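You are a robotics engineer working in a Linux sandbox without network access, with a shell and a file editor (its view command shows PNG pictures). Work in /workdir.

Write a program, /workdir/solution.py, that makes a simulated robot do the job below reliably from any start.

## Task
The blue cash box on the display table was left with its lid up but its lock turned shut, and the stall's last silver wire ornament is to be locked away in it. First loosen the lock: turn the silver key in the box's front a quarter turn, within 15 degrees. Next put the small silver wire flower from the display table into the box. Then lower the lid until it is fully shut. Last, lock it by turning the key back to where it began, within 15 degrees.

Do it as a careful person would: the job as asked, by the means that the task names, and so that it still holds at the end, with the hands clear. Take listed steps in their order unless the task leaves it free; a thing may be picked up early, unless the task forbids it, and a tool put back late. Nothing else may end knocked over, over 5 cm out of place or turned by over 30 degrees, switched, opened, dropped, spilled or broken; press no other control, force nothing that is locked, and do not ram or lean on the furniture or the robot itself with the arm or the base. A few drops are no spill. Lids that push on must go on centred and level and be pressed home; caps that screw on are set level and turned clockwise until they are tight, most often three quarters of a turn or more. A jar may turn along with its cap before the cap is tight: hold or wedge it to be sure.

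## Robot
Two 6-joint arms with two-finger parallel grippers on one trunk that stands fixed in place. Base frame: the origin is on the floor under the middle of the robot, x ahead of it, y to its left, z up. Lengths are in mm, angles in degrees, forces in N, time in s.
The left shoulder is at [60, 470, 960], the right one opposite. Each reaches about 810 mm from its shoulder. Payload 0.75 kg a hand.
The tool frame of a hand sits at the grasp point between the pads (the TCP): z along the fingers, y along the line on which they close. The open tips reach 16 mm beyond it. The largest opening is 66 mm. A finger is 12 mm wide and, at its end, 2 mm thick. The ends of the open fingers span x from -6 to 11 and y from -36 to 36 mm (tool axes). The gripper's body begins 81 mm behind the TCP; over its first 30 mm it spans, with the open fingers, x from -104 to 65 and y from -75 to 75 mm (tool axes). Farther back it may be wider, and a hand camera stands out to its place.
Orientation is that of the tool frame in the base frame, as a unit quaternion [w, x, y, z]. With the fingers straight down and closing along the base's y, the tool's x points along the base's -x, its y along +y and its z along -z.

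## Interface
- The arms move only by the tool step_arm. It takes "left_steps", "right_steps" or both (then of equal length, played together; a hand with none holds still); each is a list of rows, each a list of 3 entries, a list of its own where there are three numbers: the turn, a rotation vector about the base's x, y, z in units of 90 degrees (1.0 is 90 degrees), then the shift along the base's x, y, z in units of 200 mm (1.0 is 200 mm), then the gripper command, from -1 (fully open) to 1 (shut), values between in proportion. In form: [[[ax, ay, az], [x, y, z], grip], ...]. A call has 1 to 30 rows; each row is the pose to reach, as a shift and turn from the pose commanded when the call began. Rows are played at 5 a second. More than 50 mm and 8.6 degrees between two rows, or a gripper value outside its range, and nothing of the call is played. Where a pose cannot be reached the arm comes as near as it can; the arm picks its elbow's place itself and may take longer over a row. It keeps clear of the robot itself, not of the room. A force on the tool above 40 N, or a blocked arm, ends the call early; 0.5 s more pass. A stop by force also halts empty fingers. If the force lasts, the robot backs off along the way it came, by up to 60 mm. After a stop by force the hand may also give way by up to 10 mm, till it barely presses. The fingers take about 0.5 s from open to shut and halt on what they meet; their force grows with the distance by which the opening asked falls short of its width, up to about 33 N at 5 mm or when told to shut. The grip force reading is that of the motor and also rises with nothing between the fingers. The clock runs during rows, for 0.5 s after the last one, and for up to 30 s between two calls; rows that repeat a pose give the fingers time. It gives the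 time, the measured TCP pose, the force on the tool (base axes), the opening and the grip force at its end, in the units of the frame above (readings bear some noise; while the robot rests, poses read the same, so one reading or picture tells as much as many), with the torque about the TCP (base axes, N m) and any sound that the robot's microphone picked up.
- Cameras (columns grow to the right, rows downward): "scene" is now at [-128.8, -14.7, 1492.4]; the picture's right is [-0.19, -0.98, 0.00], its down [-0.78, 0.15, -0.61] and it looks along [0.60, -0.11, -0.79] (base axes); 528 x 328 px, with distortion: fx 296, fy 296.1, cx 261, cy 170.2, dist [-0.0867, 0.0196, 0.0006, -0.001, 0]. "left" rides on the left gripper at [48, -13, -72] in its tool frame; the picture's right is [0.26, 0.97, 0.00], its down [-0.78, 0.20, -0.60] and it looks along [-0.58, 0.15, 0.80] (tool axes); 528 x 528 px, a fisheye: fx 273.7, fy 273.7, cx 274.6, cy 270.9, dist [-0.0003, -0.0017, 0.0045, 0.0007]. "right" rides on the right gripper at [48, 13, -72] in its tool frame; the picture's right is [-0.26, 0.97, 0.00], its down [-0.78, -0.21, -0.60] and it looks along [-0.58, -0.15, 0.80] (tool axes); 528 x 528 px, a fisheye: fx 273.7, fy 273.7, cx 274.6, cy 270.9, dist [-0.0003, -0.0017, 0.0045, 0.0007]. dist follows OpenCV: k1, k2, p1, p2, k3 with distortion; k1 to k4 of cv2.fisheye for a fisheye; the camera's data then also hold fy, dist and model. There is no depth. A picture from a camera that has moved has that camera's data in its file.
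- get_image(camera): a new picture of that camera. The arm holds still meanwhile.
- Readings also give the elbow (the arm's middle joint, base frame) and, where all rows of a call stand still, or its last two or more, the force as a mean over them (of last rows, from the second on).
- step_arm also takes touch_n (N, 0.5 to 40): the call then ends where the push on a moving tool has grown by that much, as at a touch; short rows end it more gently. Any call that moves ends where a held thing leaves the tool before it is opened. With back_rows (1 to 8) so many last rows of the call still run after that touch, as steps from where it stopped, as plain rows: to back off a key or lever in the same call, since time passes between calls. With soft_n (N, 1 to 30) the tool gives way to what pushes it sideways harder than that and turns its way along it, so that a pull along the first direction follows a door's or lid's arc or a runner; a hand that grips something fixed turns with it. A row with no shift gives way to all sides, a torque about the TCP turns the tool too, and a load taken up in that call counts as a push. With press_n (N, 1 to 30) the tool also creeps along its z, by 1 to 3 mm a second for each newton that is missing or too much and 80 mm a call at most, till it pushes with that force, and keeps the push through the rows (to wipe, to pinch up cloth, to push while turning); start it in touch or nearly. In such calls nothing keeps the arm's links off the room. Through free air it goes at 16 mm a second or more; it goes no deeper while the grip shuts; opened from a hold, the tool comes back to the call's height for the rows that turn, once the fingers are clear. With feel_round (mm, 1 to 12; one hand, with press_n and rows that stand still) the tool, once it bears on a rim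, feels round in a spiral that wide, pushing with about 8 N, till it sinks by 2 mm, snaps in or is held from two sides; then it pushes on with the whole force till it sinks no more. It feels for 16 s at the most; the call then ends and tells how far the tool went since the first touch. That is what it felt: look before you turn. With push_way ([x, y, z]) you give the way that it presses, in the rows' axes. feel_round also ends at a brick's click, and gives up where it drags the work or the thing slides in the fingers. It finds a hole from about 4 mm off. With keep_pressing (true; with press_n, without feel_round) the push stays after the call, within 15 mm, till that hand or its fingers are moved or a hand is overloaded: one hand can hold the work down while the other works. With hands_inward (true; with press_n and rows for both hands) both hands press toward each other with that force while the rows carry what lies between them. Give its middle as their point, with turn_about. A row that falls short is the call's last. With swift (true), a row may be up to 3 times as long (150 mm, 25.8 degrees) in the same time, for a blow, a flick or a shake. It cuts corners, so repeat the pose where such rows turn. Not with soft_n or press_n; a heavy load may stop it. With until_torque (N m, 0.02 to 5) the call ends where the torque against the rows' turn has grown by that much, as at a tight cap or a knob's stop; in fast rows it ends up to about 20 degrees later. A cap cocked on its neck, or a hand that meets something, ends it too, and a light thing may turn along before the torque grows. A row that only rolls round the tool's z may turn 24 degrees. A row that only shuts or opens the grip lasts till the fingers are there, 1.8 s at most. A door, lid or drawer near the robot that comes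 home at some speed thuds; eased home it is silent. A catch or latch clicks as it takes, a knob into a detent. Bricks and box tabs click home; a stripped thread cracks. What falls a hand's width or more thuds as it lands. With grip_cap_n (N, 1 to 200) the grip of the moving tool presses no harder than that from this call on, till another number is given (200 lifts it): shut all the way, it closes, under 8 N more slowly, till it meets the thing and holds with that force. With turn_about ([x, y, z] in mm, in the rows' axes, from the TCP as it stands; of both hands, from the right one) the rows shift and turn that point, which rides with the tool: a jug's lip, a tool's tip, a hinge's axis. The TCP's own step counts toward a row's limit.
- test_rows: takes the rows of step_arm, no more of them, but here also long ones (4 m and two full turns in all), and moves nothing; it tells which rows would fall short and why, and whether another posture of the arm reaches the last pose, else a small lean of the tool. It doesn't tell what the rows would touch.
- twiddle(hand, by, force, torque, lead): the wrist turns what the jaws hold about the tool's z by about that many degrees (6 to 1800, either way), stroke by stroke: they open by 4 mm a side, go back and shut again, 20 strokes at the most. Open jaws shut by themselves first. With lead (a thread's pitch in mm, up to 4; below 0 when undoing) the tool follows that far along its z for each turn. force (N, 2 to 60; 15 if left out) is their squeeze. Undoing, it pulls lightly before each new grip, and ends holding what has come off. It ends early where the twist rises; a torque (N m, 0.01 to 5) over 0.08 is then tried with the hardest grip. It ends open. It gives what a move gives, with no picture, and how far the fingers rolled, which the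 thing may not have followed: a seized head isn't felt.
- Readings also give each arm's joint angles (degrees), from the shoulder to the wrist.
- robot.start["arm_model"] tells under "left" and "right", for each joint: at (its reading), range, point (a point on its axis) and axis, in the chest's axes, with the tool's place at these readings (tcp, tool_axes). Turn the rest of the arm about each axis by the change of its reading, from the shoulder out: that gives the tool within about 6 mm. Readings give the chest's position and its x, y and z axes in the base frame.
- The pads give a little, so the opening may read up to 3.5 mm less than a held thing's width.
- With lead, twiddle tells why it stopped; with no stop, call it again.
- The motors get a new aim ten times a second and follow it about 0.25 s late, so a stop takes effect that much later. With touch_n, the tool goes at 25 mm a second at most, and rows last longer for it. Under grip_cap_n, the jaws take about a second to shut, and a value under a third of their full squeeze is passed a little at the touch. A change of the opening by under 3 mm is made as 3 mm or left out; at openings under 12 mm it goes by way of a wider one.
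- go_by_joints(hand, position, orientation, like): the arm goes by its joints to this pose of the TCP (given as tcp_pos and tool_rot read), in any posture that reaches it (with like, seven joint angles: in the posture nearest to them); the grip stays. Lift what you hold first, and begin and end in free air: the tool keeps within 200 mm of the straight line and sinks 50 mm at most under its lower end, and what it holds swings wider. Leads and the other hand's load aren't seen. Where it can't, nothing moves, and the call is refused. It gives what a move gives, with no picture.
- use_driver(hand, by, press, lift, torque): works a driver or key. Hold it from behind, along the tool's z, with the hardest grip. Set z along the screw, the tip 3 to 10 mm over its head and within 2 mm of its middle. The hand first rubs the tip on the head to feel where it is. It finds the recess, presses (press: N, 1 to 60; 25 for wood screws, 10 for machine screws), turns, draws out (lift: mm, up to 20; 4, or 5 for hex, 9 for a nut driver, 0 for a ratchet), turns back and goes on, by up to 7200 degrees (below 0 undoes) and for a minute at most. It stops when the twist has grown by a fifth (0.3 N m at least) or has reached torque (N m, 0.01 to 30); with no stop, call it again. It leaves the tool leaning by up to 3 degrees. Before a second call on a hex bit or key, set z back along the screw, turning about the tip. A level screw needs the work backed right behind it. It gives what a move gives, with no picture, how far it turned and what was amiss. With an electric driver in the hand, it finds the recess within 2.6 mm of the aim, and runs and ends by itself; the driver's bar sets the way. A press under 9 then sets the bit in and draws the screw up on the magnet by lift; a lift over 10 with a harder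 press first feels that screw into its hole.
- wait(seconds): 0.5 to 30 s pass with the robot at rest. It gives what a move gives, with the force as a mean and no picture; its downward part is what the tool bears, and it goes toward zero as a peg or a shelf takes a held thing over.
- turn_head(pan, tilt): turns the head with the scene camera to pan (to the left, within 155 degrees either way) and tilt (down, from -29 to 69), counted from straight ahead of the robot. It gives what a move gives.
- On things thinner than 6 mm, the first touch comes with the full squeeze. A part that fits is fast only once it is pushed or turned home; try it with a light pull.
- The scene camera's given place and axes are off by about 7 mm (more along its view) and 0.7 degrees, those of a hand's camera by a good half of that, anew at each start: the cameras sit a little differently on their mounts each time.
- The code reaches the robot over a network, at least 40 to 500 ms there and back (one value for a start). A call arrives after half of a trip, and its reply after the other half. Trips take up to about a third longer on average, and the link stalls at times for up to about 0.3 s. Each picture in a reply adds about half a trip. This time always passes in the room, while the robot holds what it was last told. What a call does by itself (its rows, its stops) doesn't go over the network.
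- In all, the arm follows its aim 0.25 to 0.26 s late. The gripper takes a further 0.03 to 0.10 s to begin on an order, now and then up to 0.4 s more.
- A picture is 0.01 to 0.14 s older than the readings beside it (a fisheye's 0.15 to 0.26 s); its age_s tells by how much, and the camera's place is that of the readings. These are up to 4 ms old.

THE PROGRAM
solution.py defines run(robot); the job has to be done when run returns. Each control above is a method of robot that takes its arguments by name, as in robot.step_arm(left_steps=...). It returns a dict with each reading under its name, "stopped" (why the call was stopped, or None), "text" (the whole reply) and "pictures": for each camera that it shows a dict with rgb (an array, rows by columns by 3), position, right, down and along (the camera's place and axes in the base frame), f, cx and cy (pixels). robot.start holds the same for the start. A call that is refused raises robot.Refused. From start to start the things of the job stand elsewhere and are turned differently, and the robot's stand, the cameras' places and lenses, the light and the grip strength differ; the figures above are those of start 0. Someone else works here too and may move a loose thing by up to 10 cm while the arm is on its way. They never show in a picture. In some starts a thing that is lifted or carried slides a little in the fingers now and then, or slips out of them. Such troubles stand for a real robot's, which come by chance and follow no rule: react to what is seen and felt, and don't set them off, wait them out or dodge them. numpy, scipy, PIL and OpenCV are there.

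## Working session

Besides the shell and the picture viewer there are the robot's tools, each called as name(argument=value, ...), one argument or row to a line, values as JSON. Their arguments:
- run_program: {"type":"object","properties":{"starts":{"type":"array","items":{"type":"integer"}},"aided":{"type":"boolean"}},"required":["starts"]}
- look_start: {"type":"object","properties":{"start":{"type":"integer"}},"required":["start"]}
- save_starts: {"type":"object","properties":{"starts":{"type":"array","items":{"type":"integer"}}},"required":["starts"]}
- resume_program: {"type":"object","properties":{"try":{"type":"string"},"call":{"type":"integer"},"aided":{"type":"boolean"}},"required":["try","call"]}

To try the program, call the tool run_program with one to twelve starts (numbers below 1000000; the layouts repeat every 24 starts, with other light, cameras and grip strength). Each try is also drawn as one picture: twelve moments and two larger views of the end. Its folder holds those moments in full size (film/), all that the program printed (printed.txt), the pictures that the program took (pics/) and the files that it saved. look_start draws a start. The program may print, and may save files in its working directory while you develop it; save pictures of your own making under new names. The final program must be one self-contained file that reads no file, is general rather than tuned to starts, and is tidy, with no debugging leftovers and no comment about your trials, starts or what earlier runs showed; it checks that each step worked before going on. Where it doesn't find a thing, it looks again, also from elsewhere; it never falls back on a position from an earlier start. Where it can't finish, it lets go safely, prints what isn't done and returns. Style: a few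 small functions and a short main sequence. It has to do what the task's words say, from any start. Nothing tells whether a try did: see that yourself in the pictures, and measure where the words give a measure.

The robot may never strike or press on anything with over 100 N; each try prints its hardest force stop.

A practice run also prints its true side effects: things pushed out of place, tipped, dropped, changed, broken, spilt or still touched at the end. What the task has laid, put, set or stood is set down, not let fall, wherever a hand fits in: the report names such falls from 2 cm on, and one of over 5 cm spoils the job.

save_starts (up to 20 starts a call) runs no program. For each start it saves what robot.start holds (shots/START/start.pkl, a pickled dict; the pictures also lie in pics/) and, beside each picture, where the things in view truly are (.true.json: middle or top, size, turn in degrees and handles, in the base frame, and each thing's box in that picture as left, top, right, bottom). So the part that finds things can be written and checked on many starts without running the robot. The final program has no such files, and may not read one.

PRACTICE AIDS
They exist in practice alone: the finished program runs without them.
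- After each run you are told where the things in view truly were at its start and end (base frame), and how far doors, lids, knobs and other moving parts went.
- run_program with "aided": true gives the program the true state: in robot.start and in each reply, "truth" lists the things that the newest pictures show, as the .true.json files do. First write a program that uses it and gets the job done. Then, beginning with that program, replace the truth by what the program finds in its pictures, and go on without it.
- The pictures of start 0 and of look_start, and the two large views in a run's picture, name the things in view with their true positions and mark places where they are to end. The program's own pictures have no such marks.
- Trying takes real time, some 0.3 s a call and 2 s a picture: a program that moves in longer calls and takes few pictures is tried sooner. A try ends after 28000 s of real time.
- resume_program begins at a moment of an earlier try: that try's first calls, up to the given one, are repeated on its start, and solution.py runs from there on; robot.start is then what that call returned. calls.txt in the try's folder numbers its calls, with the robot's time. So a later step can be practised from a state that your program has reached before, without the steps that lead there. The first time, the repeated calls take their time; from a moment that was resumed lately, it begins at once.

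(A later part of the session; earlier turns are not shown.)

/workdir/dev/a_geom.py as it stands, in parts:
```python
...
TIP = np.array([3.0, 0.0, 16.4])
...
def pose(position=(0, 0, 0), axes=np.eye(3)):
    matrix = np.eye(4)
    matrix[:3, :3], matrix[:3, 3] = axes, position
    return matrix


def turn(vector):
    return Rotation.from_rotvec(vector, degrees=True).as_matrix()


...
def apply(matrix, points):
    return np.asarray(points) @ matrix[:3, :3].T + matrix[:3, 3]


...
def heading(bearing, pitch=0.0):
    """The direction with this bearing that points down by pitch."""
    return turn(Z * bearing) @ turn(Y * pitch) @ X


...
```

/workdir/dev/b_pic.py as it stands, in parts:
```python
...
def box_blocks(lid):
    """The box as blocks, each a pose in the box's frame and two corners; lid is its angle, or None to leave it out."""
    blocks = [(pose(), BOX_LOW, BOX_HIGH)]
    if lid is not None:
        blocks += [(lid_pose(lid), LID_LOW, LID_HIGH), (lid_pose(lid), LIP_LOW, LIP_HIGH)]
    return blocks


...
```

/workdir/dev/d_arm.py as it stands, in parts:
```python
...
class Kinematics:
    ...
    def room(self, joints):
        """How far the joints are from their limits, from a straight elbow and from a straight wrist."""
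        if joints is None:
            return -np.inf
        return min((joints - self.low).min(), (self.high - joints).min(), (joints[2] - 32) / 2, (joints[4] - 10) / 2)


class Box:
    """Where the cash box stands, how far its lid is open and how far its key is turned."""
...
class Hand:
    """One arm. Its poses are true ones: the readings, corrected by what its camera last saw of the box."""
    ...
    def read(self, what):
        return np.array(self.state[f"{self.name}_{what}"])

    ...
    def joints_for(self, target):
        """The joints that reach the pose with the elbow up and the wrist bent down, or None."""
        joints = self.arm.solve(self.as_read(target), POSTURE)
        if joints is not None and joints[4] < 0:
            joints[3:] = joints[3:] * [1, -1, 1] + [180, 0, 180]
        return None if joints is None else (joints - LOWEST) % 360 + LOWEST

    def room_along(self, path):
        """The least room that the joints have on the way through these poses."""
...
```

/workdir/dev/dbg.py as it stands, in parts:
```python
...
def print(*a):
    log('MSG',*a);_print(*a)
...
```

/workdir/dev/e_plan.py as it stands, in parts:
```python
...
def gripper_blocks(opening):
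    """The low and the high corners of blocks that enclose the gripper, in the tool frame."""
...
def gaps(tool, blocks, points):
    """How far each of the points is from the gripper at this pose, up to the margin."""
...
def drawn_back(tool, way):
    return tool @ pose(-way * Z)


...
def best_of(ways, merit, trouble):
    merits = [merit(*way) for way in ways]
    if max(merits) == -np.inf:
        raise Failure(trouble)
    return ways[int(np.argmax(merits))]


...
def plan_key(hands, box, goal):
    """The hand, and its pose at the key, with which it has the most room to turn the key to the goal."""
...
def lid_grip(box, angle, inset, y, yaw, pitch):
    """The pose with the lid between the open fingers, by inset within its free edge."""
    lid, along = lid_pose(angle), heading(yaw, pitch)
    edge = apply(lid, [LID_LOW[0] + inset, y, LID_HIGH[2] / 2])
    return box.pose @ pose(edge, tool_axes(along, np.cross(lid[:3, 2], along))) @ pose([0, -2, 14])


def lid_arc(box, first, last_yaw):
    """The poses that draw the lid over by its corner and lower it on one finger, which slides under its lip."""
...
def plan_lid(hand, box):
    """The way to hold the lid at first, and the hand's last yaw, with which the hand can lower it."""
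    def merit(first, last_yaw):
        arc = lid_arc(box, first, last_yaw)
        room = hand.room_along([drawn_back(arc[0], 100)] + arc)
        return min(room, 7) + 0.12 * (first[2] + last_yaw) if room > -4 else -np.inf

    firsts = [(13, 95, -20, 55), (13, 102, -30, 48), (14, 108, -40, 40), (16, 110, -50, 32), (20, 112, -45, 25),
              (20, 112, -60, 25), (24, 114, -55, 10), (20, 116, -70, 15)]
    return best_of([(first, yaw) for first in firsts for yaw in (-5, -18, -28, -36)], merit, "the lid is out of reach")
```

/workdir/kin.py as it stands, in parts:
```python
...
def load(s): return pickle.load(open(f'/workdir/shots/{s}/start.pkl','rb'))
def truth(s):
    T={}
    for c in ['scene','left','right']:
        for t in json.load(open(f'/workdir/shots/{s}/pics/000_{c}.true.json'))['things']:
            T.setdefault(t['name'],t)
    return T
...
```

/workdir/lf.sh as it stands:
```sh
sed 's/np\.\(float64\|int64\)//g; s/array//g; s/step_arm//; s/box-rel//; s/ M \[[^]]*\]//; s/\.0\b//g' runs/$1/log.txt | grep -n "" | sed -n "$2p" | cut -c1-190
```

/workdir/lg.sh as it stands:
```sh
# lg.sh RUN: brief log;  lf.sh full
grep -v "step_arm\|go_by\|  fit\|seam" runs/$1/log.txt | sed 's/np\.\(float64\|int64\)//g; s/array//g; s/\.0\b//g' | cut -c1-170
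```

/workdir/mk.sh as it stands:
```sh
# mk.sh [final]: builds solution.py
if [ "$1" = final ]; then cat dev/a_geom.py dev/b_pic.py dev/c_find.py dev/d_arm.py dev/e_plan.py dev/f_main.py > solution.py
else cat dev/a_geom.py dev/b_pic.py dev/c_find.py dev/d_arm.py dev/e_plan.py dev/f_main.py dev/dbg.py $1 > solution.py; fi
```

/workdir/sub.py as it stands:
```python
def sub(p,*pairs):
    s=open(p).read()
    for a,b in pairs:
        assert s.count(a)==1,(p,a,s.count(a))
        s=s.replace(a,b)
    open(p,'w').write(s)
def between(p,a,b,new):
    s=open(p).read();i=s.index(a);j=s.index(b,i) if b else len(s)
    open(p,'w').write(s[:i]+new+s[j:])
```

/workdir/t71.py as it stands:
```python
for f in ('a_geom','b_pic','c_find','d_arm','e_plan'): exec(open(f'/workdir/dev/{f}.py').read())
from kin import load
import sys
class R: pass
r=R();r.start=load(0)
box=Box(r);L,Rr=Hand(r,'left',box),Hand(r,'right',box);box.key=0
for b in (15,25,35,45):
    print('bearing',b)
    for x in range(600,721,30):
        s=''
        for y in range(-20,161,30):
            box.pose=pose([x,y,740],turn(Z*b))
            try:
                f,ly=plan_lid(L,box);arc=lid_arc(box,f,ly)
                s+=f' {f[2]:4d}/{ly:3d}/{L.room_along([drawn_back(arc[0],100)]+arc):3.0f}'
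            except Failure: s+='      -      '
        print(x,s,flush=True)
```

```bash
cd /workdir && cat > t72.py <<'E'
for f in ('a_geom','b_pic','c_find','d_arm','e_plan'): exec(open(f'/workdir/dev/{f}.py').read())
from kin import load
np.set_printoptions(precision=0,suppress=True,linewidth=200)
class R: pass
r=R();r.start=load(0)
box=Box(r);L,Rr=Hand(r,'left',box),Hand(r,'right',box);box.key=0
print(L.arm.low,L.arm.high)
for P in ((638,17,39),(683,35,42),(660,0,30),(690,20,20)):
    box.pose=pose([P[0],P[1],740],turn(Z*P[2]));print(P)
    for yaw in (-28,-36,-45,-55):
        for pitch in (15,30,45):
            g=lid_grip(box,15,0,27,yaw,pitch);j=L.joints_for(g)
            print('  ',yaw,pitch,j,round(L.arm.room(j),1) if j is not None else None)
E
python t72.py; sh lg.sh 023_start240 | tail -20
```

```text
[-175. -104.    2. -175. -105. -175.] [175.  70. 178. 175. 126. 175.]
(638, 17, 39)
   -28 15 None None
   -28 30 None None
   -28 45 None None
   -36 15 [ 57.  71.  38. -85.  57.  23.] -1.4
   -36 30 [ 55.  70.  32. -62.  56.   4.] 0.2
   -36 45 None None
   -45 15 [ 55.  64.  53. -95.  47.  34.] 5.6
   -45 30 [ 54.  62.  48. -67.  44.   9.] 7.7
   -45 45 [ 52.  66.  32. -39.  54. -16.] 0.2
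   -55 15 [  53.   60.   63. -109.   38.   47.] 10.4
   -55 30 [ 51.  57.  58. -73.  32.  13.] 10.9
   -55 45 [ 50.  60.  44. -36.  42. -21.] 6.1
(683, 35, 42)
   -28 15 None None
   -28 30 None None
   -28 45 None None
   -36 15 None None
   -36 30 None None
   -36 45 None None
   -45 15 [ 51.  72.  37. -87.  46.  23.] -1.8
   -45 30 [ 50.  72.  28. -58.  48.  -3.] -2.0
   -45 45 None None
   -55 15 [  49.   65.   51. -102.   35.   37.] 4.9
   -55 30 [ 48.  64.  44. -63.  34.   1.] 6.0
   -55 45 [ 46.  74.  16. -29.  53. -32.] -7.9
(660, 0, 30)
   -28 15 [ 55.  77.  26. -81.  55.  13.] -7.4
   -28 30 None None
   -28 45 None None
   -36 15 [ 54.  69.  44. -91.  46.  26.] 1.4
   -36 30 [ 52.  68.  37. -62.  45.  -0.] 2.4
   -36 45 None None
   -45 15 [  52.   63.   55. -104.   36.   38.] 6.6
   -45 30 [ 51.  62.  49. -66.  33.   3.] 8.1
   -45 45 [ 49.  67.  30. -32.  48. -29.] -1.1
   -55 15 [  49.   60.   62. -123.   28.   55.] 8.9
   -55 30 [ 48.  58.  56. -69.  21.   3.] 5.6
   -55 45 [ 47.  62.  40. -26.  38. -38.] 3.9
(690, 20, 20)
   -28 15 [ 49.  65.  52. -99.  40.  31.] 5.1
   -28 30 [ 48.  63.  46. -65.  38.  -1.] 6.6
   -28 45 [ 46.  70.  24. -33.  52. -31.] -3.8
   -36 15 [  47.   61.   59. -112.   32.   43.] 8.6
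   -36 30 [ 46.  60.  53. -68.  28.   1.] 8.8
   -36 45 [ 44.  64.  36. -30.  42. -36.] 2.0
   -45 15 [  44.   59.   64. -132.   25.   61.] 7.6
   -45 30 [ 43.  57.  58. -70.  17.  -0.] 3.5
   -45 45 [ 43.  61.  42. -22.  35. -46.] 5.2
   -55 15 [  41.   58.   67. -164.   21.   88.] 5.3
   -55 30 [ 41.  56.  61. -56.   6. -19.] -2.0
   -55 45 [ 40.  60.  46.  -8.  30. -65.] 6.8
    TRUTH {'ox key': [89.1], 'flower': [[653, -49, 764], -144, 0], 'sh box': [[638, 17, 768], -51, 0], 'ox lid': [105], ' roses': [[538, -300, 814], -90, 0]}
  > wire_inside 449 (0.0s)
  locate [639.   28.3 740. ] 39 105 (1.2s)
MSG Shutting the lid: the lid is out of reach
  locate [638.7  28.4 740. ] 39 105 (1.2s)
MSG Shutting the lid: the lid is out of reach
  locate [639.3  28.4 740. ] 38.9 105 (1.2s)
MSG Shutting the lid: the lid is out of reach
  locate [639.2  28.3 740. ] 39 105 (1.2s)
MSG Shutting the lid: the lid is out of reach
  locate [639.2  28.4 740. ] 39.2 105 (1.2s)
MSG Shutting the lid: the lid is out of reach
  locate [639.2  28.5 740. ] 39 105 (1.2s)
MSG Shutting the lid: the lid is out of reach
  locate [638.4  28.4 740. ] 39.1 105 (1.3s)
MSG Shutting the lid: the lid is out of reach
  locate [639.   28.3 740. ] 39.1 105 (1.2s)
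MSG Shutting the lid: the lid is out of reach
MSG Not done: Shutting the lid
MSG Not done: Locking the box
```

```bash
cd /workdir && python - <<'E'
from sub import *
sub('dev/e_plan.py',('''    return best_of([(first, yaw) for first in firsts for yaw in (-5, -18, -28, -36)], merit, "the lid is out of reach")''','''    return best_of(list(product(firsts, (-5, -18, -28, -36, -44, -52))), merit, "the lid is out of reach")'''))
E
python t71.py; cat > t73.py <<'E'
for f in ('a_geom','b_pic','c_find','d_arm','e_plan'): exec(open(f'/workdir/dev/{f}.py').read())
class B: pass
box=B();box.pose=pose([600,0,740]);box.lid=105
blocks=gripper_blocks(66)
def surf(bl):
    pts=[]
    for place,low,high in bl:
        g=np.stack(np.meshgrid(*[np.linspace(l,h,max(2,int((h-l)/3))) for l,h in zip(low,high)]),-1).reshape(-1,3)
        on=((np.abs(g-low)<.01)|(np.abs(g-high)<.01)).any(1);pts.append(apply(place,g[on]))
    return np.vstack(pts)
body=apply(box.pose,surf(box_blocks(0)[:2]))
for yaw in (-5,-28,-36,-44,-52,-60):
    axes=lid_grip(box,15,0,27,yaw,30)[:3,:3]
    out=[]
    for z in (66,47):
        t=pose(apply(box.pose,[-93,27,z]),axes)@pose(Y*33-TIP)
        out.append([round(gaps(t,blocks[:,i:i+1],body).min(),1) for i in range(blocks.shape[1])])
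    print(yaw,np.round(axes[:,1],2),'\n  ',*out[0],'\n  ',*out[1])
E
python t73.py
```

```text
bearing 15
600   -60/-36/  7  -40/ -5/  4  -40/ -5/  8  -40/ -5/  8  -30/ -5/  7  -30/ -5/ 10  -30/ -5/ 10
630   -55/-36/  1  -60/-28/  2  -60/ -5/  6  -50/ -5/  7  -40/ -5/  6  -40/ -5/  8  -40/ -5/  8
660       -        -55/-36/ -3  -55/-28/  4  -55/ -5/  5  -55/ -5/  6  -55/ -5/  7  -45/ -5/  6
690       -            -            -            -        -55/ -5/ -3  -55/ -5/ -0  -45/ -5/  0
720       -            -            -            -            -            -            -      
bearing 25
600   -40/-44/  7  -40/-28/  7  -30/ -5/  6  -30/ -5/ 11  -30/ -5/ 14  -20/ -5/  8  -20/ -5/ 11
630   -50/-52/  2  -40/-36/  4  -40/-28/  7  -40/ -5/  7  -30/ -5/  6  -30/ -5/  9  -30/ -5/ 12
660       -        -50/-52/  2  -70/-44/  7  -70/-28/  7  -40/ -5/  6  -40/ -5/  8  -40/ -5/  8
690       -            -        -55/-52/ -1  -60/-36/  3  -60/-28/  5  -50/ -5/  5  -50/ -5/  6
720       -            -            -            -        -55/-36/ -1  -55/-28/  3  -55/-18/  4
bearing 35
600   -40/-52/  5  -30/-44/  8  -30/-28/  7  -20/-18/  6  -20/ -5/  9  -20/ -5/ 13  -20/ -5/ 16
630       -        -40/-52/  6  -40/-44/  9  -30/-28/  8  -30/-18/  8  -30/ -5/ 10  -20/ -5/  9
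660       -            -        -40/-52/  6  -40/-44/  9  -40/-28/  7  -30/-18/  7  -30/ -5/ 10
690       -            -            -        -40/-52/  2  -40/-44/  6  -40/-36/  9  -40/-18/  6
720       -            -            -            -        -50/-52/  1  -70/-44/  5  -70/-36/  7
bearing 45
600       -        -30/-52/  6  -30/-44/  9  -20/-36/ 10  -20/-18/  6  -20/-18/ 12  -20/ -5/ 11
630       -        -30/-52/ -2  -30/-52/  7  -30/-44/ 10  -20/-28/  7  -20/-18/  6  -20/-18/ 12
660       -            -        -30/-52/ -3  -40/-52/  7  -30/-44/  9  -30/-28/  6  -20/-18/  6
690       -            -            -        -40/-52/ -3  -40/-52/  6  -40/-44/  8  -30/-36/  8
720       -            -            -            -            -        -40/-52/  3  -40/-52/  8
-5 [ 0.5  -0.02  0.87] 
   15.0 15.0 15.0 15.0 15.0 7.5 15.0 12.3 15.0 15.0 15.0 15.0 15.0 15.0 15.0 15.0 15.0 15.0 15.0 15.0 15.0 15.0 15.0 15.0 
   15.0 15.0 15.0 15.0 15.0 7.5 15.0 12.2 15.0 15.0 15.0 15.0 15.0 15.0 15.0 15.0 15.0 15.0 15.0 15.0 15.0 15.0 15.0 15.0
-28 [ 0.5  -0.12  0.86] 
   15.0 15.0 15.0 15.0 15.0 5.7 15.0 9.3 15.0 13.3 15.0 15.0 15.0 15.0 15.0 15.0 15.0 15.0 15.0 15.0 15.0 15.0 15.0 15.0 
   15.0 15.0 15.0 15.0 15.0 5.6 15.0 9.2 15.0 13.3 15.0 15.0 15.0 15.0 15.0 15.0 15.0 15.0 15.0 15.0 15.0 15.0 15.0 15.0
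-36 [ 0.49 -0.16  0.85] 
   15.0 15.0 15.0 15.0 15.0 5.3 15.0 8.1 15.0 11.6 15.0 15.0 15.0 15.0 15.0 15.0 15.0 15.0 15.0 15.0 15.0 15.0 15.0 15.0 
   15.0 15.0 15.0 15.0 15.0 5.0 15.0 8.1 15.0 11.7 15.0 15.0 15.0 15.0 15.0 15.0 15.0 15.0 15.0 15.0 15.0 15.0 15.0 15.0
-44 [ 0.49 -0.2   0.85] 
   15.0 15.0 15.0 15.0 15.0 4.7 15.0 7.0 15.0 9.9 15.0 12.9 15.0 15.0 15.0 15.0 15.0 15.0 15.0 15.0 15.0 15.0 15.0 15.0 
   15.0 12.4 15.0 15.0 15.0 4.4 15.0 7.0 15.0 10.0 15.0 13.0 15.0 15.0 15.0 15.0 15.0 15.0 15.0 15.0 15.0 15.0 15.0 15.0
-52 [ 0.47 -0.25  0.85] 
   15.0 11.5 15.0 15.0 15.0 4.1 15.0 5.9 15.0 8.2 15.0 10.5 15.0 12.9 15.0 15.0 15.0 15.0 15.0 15.0 15.0 15.0 15.0 15.0 
   15.0 1.4 15.0 15.0 15.0 3.8 15.0 6.0 15.0 8.3 15.0 10.5 15.0 12.9 15.0 15.0 15.0 15.0 15.0 15.0 15.0 15.0 15.0 15.0
-60 [ 0.45 -0.3   0.84] 
   15.0 8.3 15.0 15.0 15.0 3.6 15.0 4.9 15.0 6.4 15.0 8.0 15.0 9.8 15.0 11.2 15.0 10.8 15.0 10.6 15.0 11.3 15.0 15.0 
   15.0 0.0 15.0 15.0 15.0 3.3 15.0 5.0 15.0 6.5 15.0 8.0 15.0 9.6 15.0 11.2 15.0 10.9 15.0 10.7 15.0 11.0 15.0 15.0
```

```bash
cd /workdir && sed -i 's/(-5, -18, -28, -36, -44, -52)/(-5, -18, -28, -36, -44, -50)/' dev/e_plan.py && cat t70.py && python t70.py
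```

```text
import glob,re,numpy as np
n=0
for f in sorted(glob.glob('runs/0*/log.txt')):
    P=[]
    for l in open(f):
        m=re.search(r"'sh box': \[\[([-\d.]+), ([-\d.]+), [\d.]+\], ([-\d.]+)",l)
        if m: P.append([float(x) for x in m.groups()])
    if not P or f[5:8] in('021',): continue
    n+=1;P=np.array(P)+[0,0,90];d=P[-1]-P[0]
    if np.hypot(*d[:2])>20: print(f[5:-8],P[0],P[-1],d,round(np.hypot(*d[:2])),round(np.degrees(np.arctan2(d[1],d[0]))))
print(n)
018_start109 [586. 145.  20.] [607. 145.  25.] [21.  0.  5.] 21 0
018_start114 [586.  95.  20.] [515.  86.  31.] [-71.  -9.  11.] 72 -173
018_start57 [593. 103.  18.] [617. 157.  12.] [24. 54. -6.] 59 66
018_start71 [641.  98.  33.] [692.  99.  37.] [51.  1.  4.] 51 1
019_start114 [586.  95.  20.] [614.  86.  26.] [28. -9.  6.] 29 -18
019_start121 [569. 124.  10.] [604.  66.  25.] [ 35. -58.  15.] 68 -59
019_start124 [582.  74.  10.] [609.  27.  18.] [ 27. -47.   8.] 54 -60
019_start53 [586. 145.  20.] [615. 189.  14.] [29. 44. -6.] 53 57
020_start110 [586.  95.  20.] [667.  60.  32.] [ 81. -35.  12.] 88 -23
020_start114 [586.  95.  20.] [630.  84.  29.] [ 44. -11.   9.] 45 -14
020_start122 [586.  95.  20.] [644.  74.  32.] [ 58. -21.  12.] 62 -20
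022_start128 [586.  95.  20.] [644.  80.  31.] [ 58. -15.  11.] 60 -15
023_start240 [591.  59.  30.] [638.  17.  39.] [ 47. -42.   9.] 63 -42
023_start241 [569. 124.  10.] [595. 108.  15.] [ 26. -16.   5.] 31 -32
023_start243 [582.  60.  24.] [614.  69.  26.] [32.  9.  2.] 33 16
023_start245 [586. 145.  20.] [631. 170.  24.] [45. 25.  4.] 51 29
023_start249 [593. 103.  18.] [630.  84.  26.] [ 37. -19.   8.] 42 -27
023_start250 [586.  95.  20.] [638.  90.  29.] [52. -5.  9.] 52 -5
023_start251 [586.  95.  20.] [641.  34.  30.] [ 55. -61.  10.] 82 -48
50
```

```bash
cd /workdir && for r in 023_start240 023_start250 023_start251; do echo == $r; cut -c1-230 runs/$r/log.txt | grep -v "fit \[" | head -24; cat runs/$r/printed.txt | head; done; ls runs/023_start240
```

```text
== 023_start240
  [2.1] l step_arm  box-rel [ 280.2  301.1 1057.1] q [ 37. -16. 107.   0.  88.  37.] w 66.0 0.1 F [ 9. -8.  6.] M [0.3 0.3 0. ]  
  [4.0] r step_arm  box-rel [ 277.5 -299.4 1055.6] q [ 38. -16. 108.   0.  88.  37.] w 66.0 0.0 F [10.  8.  6.] M [-0.3  0.2 -0. ]  
  locate [591.7  69.6 740. ] 29.9 105.0 (1.4s)
  > plan_key ('left', 6, 39, array([0.6, 0.3, 0.7])) (0.2s)
  [9.2] l go_by_joints  box-rel [-198.5   44.3  137.1] q [ 69.  43.  74. -57.  63. -62.] w 66.0 0.0 F [-8. 18.  3.] M [0.2 0.1 0.4]  
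  photo 1
    TRUTH {'ox key': [0.0], 'flower': [[524.0, -147.0, 762.0], 106.0, 0], 'sh box': [[591.0, 59.0, 768.0], -60.0, 0], 'ox lid': [105.0], ' roses': [[585.0, 359.0, 813.0], -90.0, 0]}
  [10.8] l step_arm {'grip_cap_n': 200} box-rel [-194.3   54.1  136.6] q [ 69.  43.  74. -57.  63. -62.] w 29.9 0.0 F [-6. 15.  3.] M [ 0.2 -0.   0.3]  
  [12.1] l step_arm  box-rel [-170.2   29.    79.7] q [ 66.  52.  67. -59.  59. -58.] w 29.9 0.1 F [-9. 18.  5.] M [0.3 0.1 0.4]  
  photo 2
    TRUTH {'ox key': [0.0], 'flower': [[524.0, -147.0, 762.0], 106.0, 0], 'sh box': [[635.0, 16.0, 768.0], -52.0, 0], 'ox lid': [105.0], ' roses': [[585.0, 359.0, 813.0], -90.0, 0]}
  has_moved True
  [15.6] l step_arm  box-rel [-200.1   39.6  106.1] q [ 69.  48.  70. -58.  62. -57.] w 29.9 0.0 F [ 10. -20.  -8.] M [-0.2  0.  -0.4]  
MSG Unlocking the box: the box has been moved
  [17.7] l go_by_joints  box-rel [-154.1  351.6  303.6] q [ 38. -14. 108.  -0.  87.  37.] w 29.9 0.0 F [10. -8.  4.] M [-0.2 -0.4 -0. ]  
  [19.0] l step_arm {'grip_cap_n': 200} box-rel [-154.4  352.3  303.3] q [ 38. -14. 108.   0.  87.  37.] w 66.0 0.1 F [ 8. -7.  3.] M [-0.2 -0.4 -0. ]  
  locate [637.8  26.9 740. ] 38.5 105.0 (1.4s)
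  > plan_key ('right', 14, 39, array([-0.5, -0.4, -0.7])) (0.2s)
  [24.5] r go_by_joints  box-rel [-205.    34.5  138.7] q [ 56.  30.  98. -73.  33.  84.] w 66.0 0.0 F [ -8. -12.   3.] M [-0.1 -0.  -0.3]  
  photo 3
    TRUTH {'ox key': [0.0], 'flower': [[524.0, -147.0, 762.0], 106.0, 0], 'sh box': [[635.0, 16.0, 768.0], -52.0, 0], 'ox lid': [105.0], ' roses': [[585.0, 359.0, 813.0], -90.0, 0]}
  has_moved False
  [28.0] r step_arm {'grip_cap_n': 200} box-rel [-193.7   52.1  140.6] q [ 56.  30.  98. -73.  33.  84.] w 29.9 0.0 F [ -7. -12.   3.] M [-0.1 -0.1  0. ]  
  [29.2] r step_arm  box-rel [-175.2   25.    80.1] q [ 52.  39.  94. -82.  29.  94.] w 29.9 0.0 F [-10. -10.   6.] M [-0.1 -0.1 -0.3]  
Unlocking the box: the box has been moved
Shutting the lid: the lid is out of reach
Shutting the lid: the lid is out of reach
Shutting the lid: the lid is out of reach
Shutting the lid: the lid is out of reach
Shutting the lid: the lid is out of reach
Shutting the lid: the lid is out of reach
Shutting the lid: the lid is out of reach
Shutting the lid: the lid is out of reach
Not done: Shutting the lid
== 023_start250
  [1.8] l step_arm  box-rel [ 279.7  299.9 1054.2] q [ 38. -16. 108.   0.  87.  38.] w 66.0 0.1 F [ 9. -8.  6.] M [0.3 0.1 0.1]  
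  [3.9] r step_arm  box-rel [ 279.4 -299.6 1055.3] q [ 38. -16. 108.   0.  88.  37.] w 66.0 0.1 F [11.  8.  7.] M [-0.2  0.2 -0. ]  
  locate [602.2  98.4 740. ] 19.5 105.0 (1.3s)
  > plan_key ('left', 19, 39, array([0.6, 0.2, 0.8])) (0.2s)
  [9.9] l go_by_joints  box-rel [-207.6    5.8  137.8] q [ 68.  46.  68. -53.  74. -73.] w 66.0 0.3 F [-8. 19.  2.] M [0.2 0.1 0.3]  
  photo 1
    TRUTH {'ox key': [0.0], 'flower': [[524.0, -152.0, 762.0], -94.0, 0], 'sh box': [[586.0, 95.0, 768.0], -70.0, 0], 'ox lid': [105.0], ' roses': [[585.0, 409.0, 813.0], -90.0, 0]}
  [12.0] l step_arm {'grip_cap_n': 200} box-rel [-190.4    6.   138.3] q [ 68.  46.  68. -54.  74. -73.] w 30.0 0.0 F [-5. 11.  3.] M [0.2 0.1 0.2]  
  [13.2] l step_arm  box-rel [-176.9    2.    83.4] q [ 66.  52.  69. -57.  69. -69.] w 30.0 0.1 F [-6. 14.  4.] M [0.2 0.1 0.2]  
  photo 2
    TRUTH {'ox key': [0.0], 'flower': [[524.0, -152.0, 762.0], -94.0, 0], 'sh box': [[638.0, 92.0, 768.0], -62.0, 0], 'ox lid': [105.0], ' roses': [[585.0, 409.0, 813.0], -90.0, 0]}
  has_moved True
  [17.1] l step_arm  box-rel [-208.2    2.2  104.3] q [ 70.  49.  69. -55.  73. -69.] w 30.0 0.1 F [ 5. -8. -8.] M [-0.2 -0.1 -0.3]  
MSG Unlocking the box: the box has been moved
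  [18.9] l step_arm  box-rel [-212.1   -0.1  217.6] q [ 70.  40.  63. -52.  81. -81.] w 30.0 0.0 F [-2.  4. -8.] M [-0.2 -0.1 -0.2]  
  [21.4] l go_by_joints  box-rel [-234.5  294.1  303.3] q [ 38. -14. 108.  -0.  87.  37.] w 30.0 0.1 F [10. -9.  5.] M [-0.1 -0.2 -0.1]  
  [24.0] l step_arm {'grip_cap_n': 200} box-rel [-234.6  294.7  303.1] q [ 38. -14. 108.  -0.  87.  38.] w 66.0 0.0 F [-0. -1.  1.] M [-0.1 -0.2 -0. ]  
  locate [655.1  95.2 740. ] 27.5 105.0 (1.2s)
  > plan_key ('left', 3, 39, array([0.6, 0.3, 0.7])) (0.2s)
  [29.6] l go_by_joints  box-rel [-198.9   44.5  137.1] q [ 61.  41.  78. -60.  55. -66.] w 66.0 0.0 F [-9. 16.  3.] M [0.1 0.1 0.3]  
  photo 3
    TRUTH {'ox key': [0.0], 'flower': [[524.0, -152.0, 762.0], -94.0, 0], 'sh box': [[638.0, 92.0, 768.0], -62.0, 0], 'ox lid': [105.0], ' roses': [[585.0, 409.0, 813.0], -90.0, 0]}
  has_moved False
  [33.6] l step_arm {'grip_cap_n': 200} box-rel [-180.3   41.2  137.9] q [ 61.  41.  78. -60.  54. -66.] w 30.0 0.0 F [-4.  8.  2.] M [ 0.2 -0.2  0.2]  
Unlocking the box: the box has been moved
Putting the flower in: the fingers have missed the flower
== 023_start251
  [2.1] l step_arm  box-rel [ 279.8  301.5 1052.3] q [ 37. -16. 108.   0.  88.  37.] w 66.0 0.1 F [ 9. -9.  6.] M [0.3 0.3 0. ]  
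  [3.8] r go_by_joints  box-rel [ 281.1 -297.6 1043.3] q [ 38. -14. 108.   0.  87.  38.] w 66.0 0.1 F [10.  9.  6.] M [-0.1  0.2 -0. ]  
  locate [572.5 104.6 740. ] 20.0 105.0 (1.5s)
  > plan_key ('left', 20, 39, array([0.6, 0.2, 0.8])) (0.2s)
  [9.0] l go_by_joints  box-rel [-207.8    5.7  139.2] q [ 71.  43.  73. -53.  75. -69.] w 66.0 0.1 F [-7. 17.  3.] M [0.2 0.  0.4]  
  photo 1
    TRUTH {'ox key': [0.0], 'flower': [[527.0, -146.0, 762.0], -79.0, 0], 'sh box': [[586.0, 95.0, 768.0], -70.0, 0], 'ox lid': [105.0], ' roses': [[585.0, 409.0, 813.0], -90.0, 0]}
  has_moved False
  [12.0] l step_arm {'grip_cap_n': 200} box-rel [-224.1   20.6  138.1] q [ 71.  43.  73. -53.  75. -69.] w 30.0 0.2 F [-4. 12.  3.] M [ 0.3 -0.   0.3]  
  [13.4] l step_arm  box-rel [-176.3    3.6   79.6] q [ 66.  53.  68. -58.  70. -71.] w 30.0 0.0 F [-10.  19.   6.] M [0.2 0.  0.4]  
  photo 2
    TRUTH {'ox key': [0.0], 'flower': [[527.0, -146.0, 762.0], -79.0, 0], 'sh box': [[626.0, 36.0, 768.0], -60.0, 0], 'ox lid': [105.0], ' roses': [[585.0, 409.0, 813.0], -90.0, 0]}
  has_moved True
  [16.5] l step_arm  box-rel [-206.8    2.3  103. ] q [ 69.  50.  67. -56.  74. -72.] w 30.0 0.1 F [  6. -14.  -8.] M [-0.3 -0.1 -0.4]  
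MSG Unlocking the box: the box has been moved
  [18.7] l go_by_joints  box-rel [-206.1  279.9  303.1] q [ 38. -14. 108.  -0.  87.  37.] w 30.0 0.0 F [ 10. -10.   3.] M [-0.2 -0.4 -0.1]  
  [20.7] l step_arm {'grip_cap_n': 200} box-rel [-206.7  280.5  303.3] q [ 38. -14. 108.   0.  87.  38.] w 66.0 0.0 F [-3.  0. -1.] M [-0.1 -0.2  0. ]  
  locate [619.4  37.6 740. ] 30.5 105.0 (1.5s)
  > plan_key ('right', 15, 39, array([-0.6, -0.3, -0.8])) (0.3s)
  [25.7] r go_by_joints  box-rel [-208.7   22.1  138.9] q [ 60.  31.  96. -71.  37.  90.] w 66.0 0.0 F [ -7. -13.   4.] M [-0.2 -0.  -0.3]  
  photo 3
    TRUTH {'ox key': [0.0], 'flower': [[527.0, -146.0, 762.0], -79.0, 0], 'sh box': [[632.0, 27.0, 768.0], -59.0, 0], 'ox lid': [105.0], ' roses': [[585.0, 409.0, 813.0], -90.0, 0]}
  has_moved False
  [28.8] r step_arm {'grip_cap_n': 200} box-rel [-214.5   51.9  141.6] q [ 60.  31.  96. -71.  36.  90.] w 30.0 0.0 F [-4. -6.  4.] M [-0.2 -0.  -0.3]  
Unlocking the box: the box has been moved
Locking the box: the key has not turned all the way
Locking the box: the key has not turned all the way
calls.txt
clutter09.pkl
film
film.png
h01_left.pkl
h02_left.pkl
h03_right.pkl
h04_right.pkl
h05_right.pkl
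h06_right.pkl
h07_right.pkl
h08_right.pkl
h09_right.pkl
h10_right.pkl
h11_right.pkl
h12_right.pkl
h13_right.pkl
h14_right.pkl
h15_right.pkl
h16_right.pkl
log.txt
pics
printed.txt
solution.py
```

```bash
cd /workdir && cat > t74.py <<'E'
for f in ('a_geom','b_pic','c_find','d_arm','e_plan'): exec(open(f'/workdir/dev/{f}.py').read())
from kin import load,truth
np.set_printoptions(precision=0,suppress=True,linewidth=200)
class R: pass
rng=np.random.default_rng(0)
bad=0;n=0
for s in range(24):
    r=R();r.start=load(s);T=truth(s)
    t=[v for k,v in T.items() if k.endswith('cash box')][0]
    c=np.array(t['centre'][:2]);b=t['yaw']+90
    box=Box(r);L,Rr=Hand(r,'left',box),Hand(r,'right',box)
    out=[]
    for k in range(5):
        d=rng.uniform(20,92)*heading(rng.uniform(-65,65))[:2];db=np.clip(0.15*d[0]-0.14*d[1],-15,15)
        box.pose=pose([*(c+d),740],turn(Z*(b+db)));f=''
        for key,goal in ((0,90),(90,0)):
            box.key=key
            try: plan_key([L,Rr],box,goal)
            except Failure: f+='K'
        try:
            w=plan_lid(L,box);arc=lid_arc(box,*w);rm=L.room_along([drawn_back(arc[0],100)]+arc)
            if rm<1: f+='l%d'%rm
        except Failure: f+='L'
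        n+=1
        if f: bad+=1;out.append((f,*np.round(c+d).astype(int).tolist(),round(b+db)))
    print(s,c,b,out,flush=True)
print(bad,n)
E
python t74.py
```

```text
0 [591.  58.] 30.0 [('l-2', 648, 25, 43)]
1 [569. 124.] 10.0 []
2 [586.  95.] 20.0 []
3 [582.  60.] 24.0 [('l-2', 665, 32, 39)]
4 [582.  74.] 10.0 []
5 [586. 145.] 20.0 []
6 [578.  87.] 15.0 []
7 [586.  95.] 20.0 []
8 [586.  95.] 20.0 []
9 [593. 103.] 18.0 []
10 [586.  95.] 20.0 []
11 [586.  95.] 20.0 []
12 [593. 110.] 34.0 [('l0', 661, 61, 49)]
13 [586. 145.] 20.0 []
14 [586.  95.] 20.0 []
15 [586.  95.] 20.0 []
16 [568. 147.] 12.0 []
17 [586.  95.] 20.0 []
18 [586.  95.] 20.0 []
19 [582. 155.] 24.0 []
20 [586. 128.] 30.0 []
21 [574. 109.] 14.0 []
22 [586. 145.] 20.0 []
23 [641.  97.] 33.0 [('KKL', 712, 91, 45)]
4 120
```

```bash
cd /workdir && cut -c1-220 runs/023_start251/log.txt | grep -v "fit \[" | awk '/plan_key/{n++} n>=3' | head -90
```

```text
  > plan_key ('right', 22, 39, array([-0.4,  0.9,  0. ])) (0.2s)
  [136.2] r go_by_joints  box-rel [-210.5    9.   139.9] q [  57.   27.  102.  -78.   27. -170.] w 66.0 0.1 F [-6. -9.  4.] M [-0.1 -0.  -0.4]  
  photo 23
    TRUTH {'ox key': [89.4], 'sh box': [[634.0, 29.0, 768.0], -59.0, 0], 'ox lid': [-0.0], ' roses': [[585.0, 409.0, 813.0], -90.0, 0]}
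    seam 38 0.79
    seam 38 0.87
  has_moved False
  [138.9] r step_arm {'grip_cap_n': 200} box-rel [-219.    42.3  140.4] q [  57.   28.  102.  -78.   27. -170.] w 30.0 0.1 F [ -6. -12.   3.] M [0.1 0.1 0.3]  
  [140.1] r step_arm  box-rel [-180.5    5.7   80.5] q [  51.   38.   97.  -92.   22. -154.] w 30.0 0.1 F [ -9. -10.   6.] M [-0.1 -0.1 -0.3]  
  photo 24
    TRUTH {'ox key': [89.4], 'sh box': [[634.0, 29.0, 768.0], -59.0, 0], 'ox lid': [-0.0], ' roses': [[585.0, 409.0, 813.0], -90.0, 0]}
    seam 16 1.0
    seam 16 1.0
  [141.1] r step_arm  box-rel [-174.9    9.2   80.4] q [  50.   39.   95.  -93.   22. -153.] w 30.0 0.1 F [-10.  -9.   7.] M [-0.1 -0.1 -0.3]  
  [142.1] r step_arm  box-rel [-146.9    4.5   55. ] q [  48.   46.   88.  -93.   20. -154.] w 30.0 0.0 F [-9. -9.  8.] M [-0.1 -0.1 -0.3]  
  photo 25
    TRUTH {'ox key': [89.4], 'sh box': [[634.0, 29.0, 768.0], -59.0, 0], 'ox lid': [-0.0], ' roses': [[585.0, 409.0, 813.0], -90.0, 0]}
    seam 11 1.0
    seam 11 1.0
  [143.1] r step_arm  box-rel [-142.4    6.4   57.3] q [  49.   46.   86.  -90.   20. -157.] w 30.0 0.1 F [-5. -6.  2.] M [-0.1 -0.1  0.1]  
  [143.9] r step_arm  box-rel [-146.2    2.1   52.3] q [  48.   46.   87.  -90.   20. -156.] w 30.0 0.0 F [ 11.  13. -10.] M [0.1 0.1 0. ]  
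  [144.6] r step_arm  box-rel [-145.7    6.6   55.4] q [  49.   46.   86.  -88.   21. -158.] w 30.0 0.1 F [ 0. -1. -8.] M [0.1 0.1 0.3]  
  [145.8] r step_arm  box-rel [-125.8    0.9   37.5] q [  47.   51.   81.  -89.   19. -159.] w 30.0 0.0 F [-11. -10.   8.] M [-0.2 -0.2 -0.2]  
  photo 26
    TRUTH {'ox key': [89.4], 'sh box': [[634.0, 29.0, 768.0], -59.0, 0], 'ox lid': [-0.0], ' roses': [[585.0, 409.0, 813.0], -90.0, 0]}
    seam 7 1.0
    seam 7 1.0
  [147.0] r step_arm  box-rel [-121.3    0.8   34.6] q [  48.   51.   85. -116.   22. -131.] w 30.0 0.1 F [ 12.  11. -12.] M [0.1 0.3 0.1]  
  [147.8] r step_arm  box-rel [-122.     0.1   37.4] q [  48.   51.   86. -117.   23. -130.] w 30.0 0.1 F [ 12.  12. -11.] M [0.1 0.3 0.2]  
  [150.8] r step_arm {'grip_cap_n': 15} box-rel [-122.4    3.    41.8] q [  48.   50.   86. -118.   23. -130.] w 0.0 18.8 F [-3. -2. -1.] M [-0.1 -0.3 -0.2] stopped in row 5 (right hand): the held thing left the tool; th
  [152.4] r step_arm {'grip_cap_n': 15} box-rel [-122.3    2.9   41.8] q [  48.   50.   86. -118.   23. -130.] w 0.0 18.9 F [-2. -2. -0.] M [-0.  -0.3 -0.1]  
  [153.6] r step_arm {'grip_cap_n': 200} box-rel [-122.     2.8   42.3] q [  48.   50.   86. -118.   23. -129.] w 30.0 0.2 F [-4. -4.  2.] M [-0.1 -0.3 -0.1]  
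  [154.8] r step_arm  box-rel [-155.3    5.2   52.4] q [  50.   45.   95. -119.   25. -126.] w 30.0 0.1 F [ 11.  11. -10.] M [0.  0.3 0.1]  
  photo 27
    TRUTH {'ox key': [90.0], 'sh box': [[636.0, 30.0, 768.0], -59.0, 0], 'ox lid': [-0.0], ' roses': [[585.0, 409.0, 813.0], -90.0, 0]}
    seam 13 1.0
    seam 13 1.0
  > key_angle 90 (0.0s)
MSG Locking the box: the key has not turned all the way
  [156.6] r step_arm  box-rel [-221.2   51.6  169.8] q [  58.   24.  106.  -93.   28. -150.] w 30.0 0.1 F [ 8. 12. -8.] M [0.1 0.1 0.3]  
  [159.8] r go_by_joints  box-rel [-461.5 -120.2  302.2] q [ 38. -14. 108.  -0.  87.  37.] w 30.0 0.1 F [7. 7. 0.] M [ 0.1 -0.3  0. ]  
  [161.3] r step_arm {'grip_cap_n': 200} box-rel [-461.8 -120.6  302.2] q [ 38. -14. 108.   0.  87.  37.] w 66.0 0.1 F [ 7.  6. -1.] M [ 0.1 -0.3  0. ]  
  locate [620.8  39.6 740. ] 30.2 0 (1.2s)
  > plan_key ('right', 22, 39, array([-0.4,  0.9,  0. ])) (0.2s)
  [167.3] r go_by_joints  box-rel [-210.8    9.   139.3] q [  57.   28.  102.  -78.   27. -169.] w 66.0 0.1 F [ -8. -12.   5.] M [-0.1 -0.  -0.3]  
  photo 28
    TRUTH {'ox key': [90.0], 'sh box': [[636.0, 30.0, 768.0], -59.0, 0], 'ox lid': [-0.0], ' roses': [[585.0, 409.0, 813.0], -90.0, 0]}
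    seam 38 0.74
    seam 38 0.82
  has_moved False
  [170.0] r step_arm {'grip_cap_n': 200} box-rel [-219.4   41.7  140.3] q [  57.   28.  102.  -78.   27. -170.] w 30.0 0.0 F [ -8. -11.   3.] M [-0.2 -0.2 -0.2]  
  [171.2] r step_arm  box-rel [-179.5    9.2   80.3] q [  51.   39.   95.  -89.   23. -156.] w 30.0 0.0 F [-8. -8.  5.] M [-0.1 -0.1 -0.2]  
  photo 29
    TRUTH {'ox key': [90.0], 'sh box': [[636.0, 30.0, 768.0], -59.0, 0], 'ox lid': [-0.0], ' roses': [[585.0, 409.0, 813.0], -90.0, 0]}
    seam 17 1.0
    seam 17 1.0
  [172.4] r step_arm  box-rel [-175.3    9.5   80.1] q [  50.   40.   94.  -92.   21. -154.] w 30.0 0.2 F [-10. -10.   7.] M [-0.1 -0.2 -0.2]  
  [173.4] r step_arm  box-rel [-147.8    2.4   56.1] q [  48.   46.   87.  -91.   20. -156.] w 30.0 0.0 F [-10.  -8.   7.] M [-0.1 -0.2 -0.2]  
  photo 30
    TRUTH {'ox key': [90.0], 'sh box': [[636.0, 30.0, 768.0], -59.0, 0], 'ox lid': [-0.0], ' roses': [[585.0, 409.0, 813.0], -90.0, 0]}
    seam 11 1.0
    seam 11 1.0
  [174.4] r step_arm  box-rel [-145.4    4.6   54.5] q [  49.   47.   86.  -89.   21. -158.] w 30.0 0.0 F [ -8. -11.   6.] M [0.1 0.1 0.3]  
  [175.4] r step_arm  box-rel [-123.1   -0.1   35.5] q [  47.   52.   78.  -83.   20. -165.] w 30.0 0.0 F [-10. -10.   8.] M [-0.2 -0.1 -0.2]  
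  photo 31
    TRUTH {'ox key': [90.0], 'sh box': [[636.0, 30.0, 768.0], -59.0, 0], 'ox lid': [-0.0], ' roses': [[585.0, 409.0, 813.0], -90.0, 0]}
    seam 7 1.0
    seam 7 1.0
  [176.5] r step_arm  box-rel [-121.3    2.2   35.1] q [  48.   52.   84. -112.   22. -134.] w 30.0 0.0 F [ 12.  11. -13.] M [0.1 0.2 0.2]  
  [177.3] r step_arm  box-rel [-122.3    1.2   37.5] q [  48.   51.   84. -114.   22. -133.] w 30.0 0.1 F [ 12.  13. -12.] M [0.1 0.3 0.2]  
  [179.9] r step_arm {'grip_cap_n': 15} box-rel [-122.8    0.    40.5] q [  48.   51.   85. -115.   22. -132.] w 3.4 14.4 F [ 2.  5. -0.] M [-0.1 -0.1 -0.2]  
  [181.3] r step_arm {'until_torque': 0.4} box-rel [-123.    -0.3   41.7] q [  48.   50.   85. -114.   22. -121.] w 0.0 18.9 F [-3. -2. -0.] M [-0.1 -0.3 -0.1] stopped in row 3 (right hand): the held thing left the tool;
  [182.3] r step_arm {'until_torque': 0.4} box-rel [-122.6    0.5   42.4] q [  48.   50.   85. -115.   22. -113.] w 0.0 18.5 F [ 3.  2. -2.] M [-0.   0.2  0.3]  
  [183.2] r step_arm {'until_torque': 0.4} box-rel [-122.7    0.2   42.3] q [  48.   50.   85. -114.   23. -105.] w 0.0 18.5 F [ 3.  2. -0.] M [0.1 0.3 0.1]  
  [184.2] r step_arm {'until_torque': 0.4} box-rel [-123.     0.3   42.1] q [  48.   50.   85. -114.   23.  -98.] w 0.0 19.0 F [-4. -5.  1.] M [-0.1  0.1  0.1]  
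  [185.2] r step_arm {'until_torque': 0.4} box-rel [-122.5    1.3   43.5] q [  48.   50.   85. -115.   23.  -88.] w 0.0 18.8 F [-2. -3.  2.] M [0.  0.2 0.3]  
  [186.3] r step_arm {'until_torque': 0.4} box-rel [-122.4    1.8   43.8] q [  48.   50.   85. -115.   23.  -80.] w 0.0 19.3 F [-5. -6.  2.] M [-0.  -0.1 -0. ]  
  [187.3] r step_arm {'until_torque': 0.4} box-rel [-122.     2.8   44.2] q [  48.   50.   85. -115.   23.  -72.] w 0.0 19.1 F [-2. -1.  2.] M [ 0.1  0.  -0.1]  
  [188.5] r step_arm {'grip_cap_n': 200} box-rel [-122.1    3.    44.2] q [  48.   50.   85. -115.   23.  -72.] w 30.0 0.1 F [-0. -1.  2.] M [0. 0. 0.]  
  [189.7] r step_arm  box-rel [-156.8    6.2   52.2] q [  50.   45.   94. -116.   25.  -70.] w 30.0 0.2 F [ 11.  10. -10.] M [0.  0.3 0.2]  
  photo 32
    TRUTH {'ox key': [89.9], 'sh box': [[640.0, 32.0, 768.0], -60.0, 0], 'ox lid': [-0.0], ' roses': [[585.0, 409.0, 813.0], -90.0, 0]}
    seam 38 1.0
    seam 38 1.0
  > key_angle 87 (0.0s)
MSG Locking the box: the key has not turned all the way
  [191.5] r step_arm  box-rel [-225.9   45.4  162.9] q [ 58.  25. 105. -90.  28. -92.] w 30.0 0.1 F [ 8. 11. -7.] M [0.1 0.1 0.3]  
  [194.0] r go_by_joints  box-rel [-461.9 -121.3  302.4] q [ 38. -14. 108.  -0.  87.  37.] w 30.0 0.2 F [10.  9.  3.] M [ 0.1 -0.3  0. ]  
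  [195.2] r step_arm {'grip_cap_n': 200} box-rel [-462.6 -121.2  302.4] q [ 38. -14. 108.   0.  87.  37.] w 66.0 0.0 F [9. 8. 4.] M [-0.1 -0.1 -0. ]  
  locate [625.3  41.7 740. ] 30.1 0 (1.3s)
```

```bash
cd /workdir && awk '/plan_key/{n++} n>=3' runs/023_start251/log.txt | grep -E "fit \[|photo" | head -40; cat t53.py; python t53.py 023_start251:25 023_start251:26 023_start251:31 023_start251:36
```

```text
  photo 23
    fit [13.8 -1.4 -1.7  0.6  2.7 -4.8] 95 0.58
    fit [ 29.7  -7.2 -11.3  -1.1   0.9  -4.7] 148 0.88
  photo 24
    fit [ 5.8  0.9 -4.4  0.5 -0.3 -0.9] 74 0.76
    fit [ 5.7  0.8 -4.4  0.5 -0.2 -0.8] 76 0.78
  photo 25
    fit [-2.6 -1.9  1.7 -0.1 -0.1  0. ] 62 0.74
    fit [-2.7 -1.5  2.1  0.2 -0.2  0. ] 57 0.68
  photo 26
    fit [-2.8  3.8  9.   6.1 -2.4 -0.9] 54 0.75
    fit [-3.2  4.1  9.7  6.7 -2.6 -1. ] 56 0.78
  photo 27
    fit [ 6.3  0.  -4.5 -1.6 -1.1  0.3] 66 0.77
    fit [2.9 2.5 0.2 0.2 0.4 0.2] 65 0.76
  photo 28
    fit [14.  -1.5 -2.4  0.6  2.6 -5. ] 92 0.56
    fit [ 30.2  -7.7 -11.7  -1.2   0.7  -4.9] 146 0.87
  photo 29
    fit [ 3.7 -0.2 -3.6  0.5 -0.2 -0.6] 78 0.8
    fit [ 3.8 -0.1 -3.6  0.6 -0.2 -0.6] 75 0.77
  photo 30
    fit [-1.5 -1.9  0.  -0.1  0.4  0.2] 69 0.81
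    fit [-1.4 -2.  -0.1 -0.2  0.4  0.2] 69 0.81
  photo 31
    fit [-2.3  4.7  8.1  5.7 -2.8 -1.4] 55 0.75
    fit [-2.8  4.9  9.   6.3 -2.9 -1.4] 53 0.74
  photo 32
    fit [-7.1 -6.2 -6.2 -0.1  6.3  1.5] 140 0.88
    fit [-7.1 -6.2 -6.2 -0.1  6.3  1.5] 140 0.88
  photo 33
    fit [13.8 -2.2 -2.   0.6  2.6 -4.9] 95 0.58
    fit [ 28.7  -9.1 -11.8  -1.3   1.   -4.9] 153 0.92
  photo 34
    fit [ 5.5 -0.3 -4.4  0.2 -0.5 -0.6] 68 0.75
    fit [ 6.  -0.3 -4.6  0.2 -0.7 -0.7] 65 0.72
  photo 35
    fit [ 2.4  2.3  2.3  2.6 -5.5 -1.4] 54 0.68
    fit [ 2.4  3.1  3.3  3.2 -6.1 -1.6] 56 0.71
  photo 36
for f in ('a_geom','b_pic','c_find','d_arm','e_plan','tl'): exec(open(f'/workdir/dev/{f}.py').read())
out=[]
for a in sys.argv[1:]:
    r,n=a.split(':')
    h=pickle.load(open(glob.glob(f'runs/{r}/h{int(n):02d}*')[0],'rb'))
    p=Picture(h['pic']);hide_gripper(p,h['mount'],h['opening'])
    tc=lambda six:inverse(h['tool']@nudge(six)@h['mount'])@h['box']
    x,c,s=fit_box(p,tc,h['lid'],np.repeat((6.,2.),3),(18,10,6,3,2));print(a,x,c,s)
    pts,nr,tg,fd=box_marks(p,tc(x),h['lid'],2)
    E=p.project(apply(tc(x),block_edges(box_blocks(h['lid']))[0]))
    im=Image.fromarray(show(p,E[::2],S=2,mask=False,col=(255,255,0),gamma=.8));D=ImageDraw.Draw(im)
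    px=p.project(apply(tc(x),pts));ok=fd&(np.abs(((px-tg)*nr).sum(1))<.9)
    for (u,v),f,o in zip((px+.5)*2-.5,fd,ok): D.ellipse([u-2,v-2,u+2,v+2],fill=(0,255,0) if o else (255,128,0) if f else (255,0,0))
    out.append(np.array(im)[:800,100:900])
mont(out,'view/a.png',2,1)
023_start251:25 [-2.59 -1.93  1.66 -0.08 -0.13  0.05] 62 0.7380952380952381
023_start251:26 [-2.79  3.82  9.02  6.14 -2.41 -0.94] 54 0.75
023_start251:31 [-2.32  4.7   8.06  5.74 -2.84 -1.37] 55 0.7534246575342466
023_start251:36 [-3.81 -2.52  1.27  2.09  0.88  0.55] 48 0.7058823529411765
```

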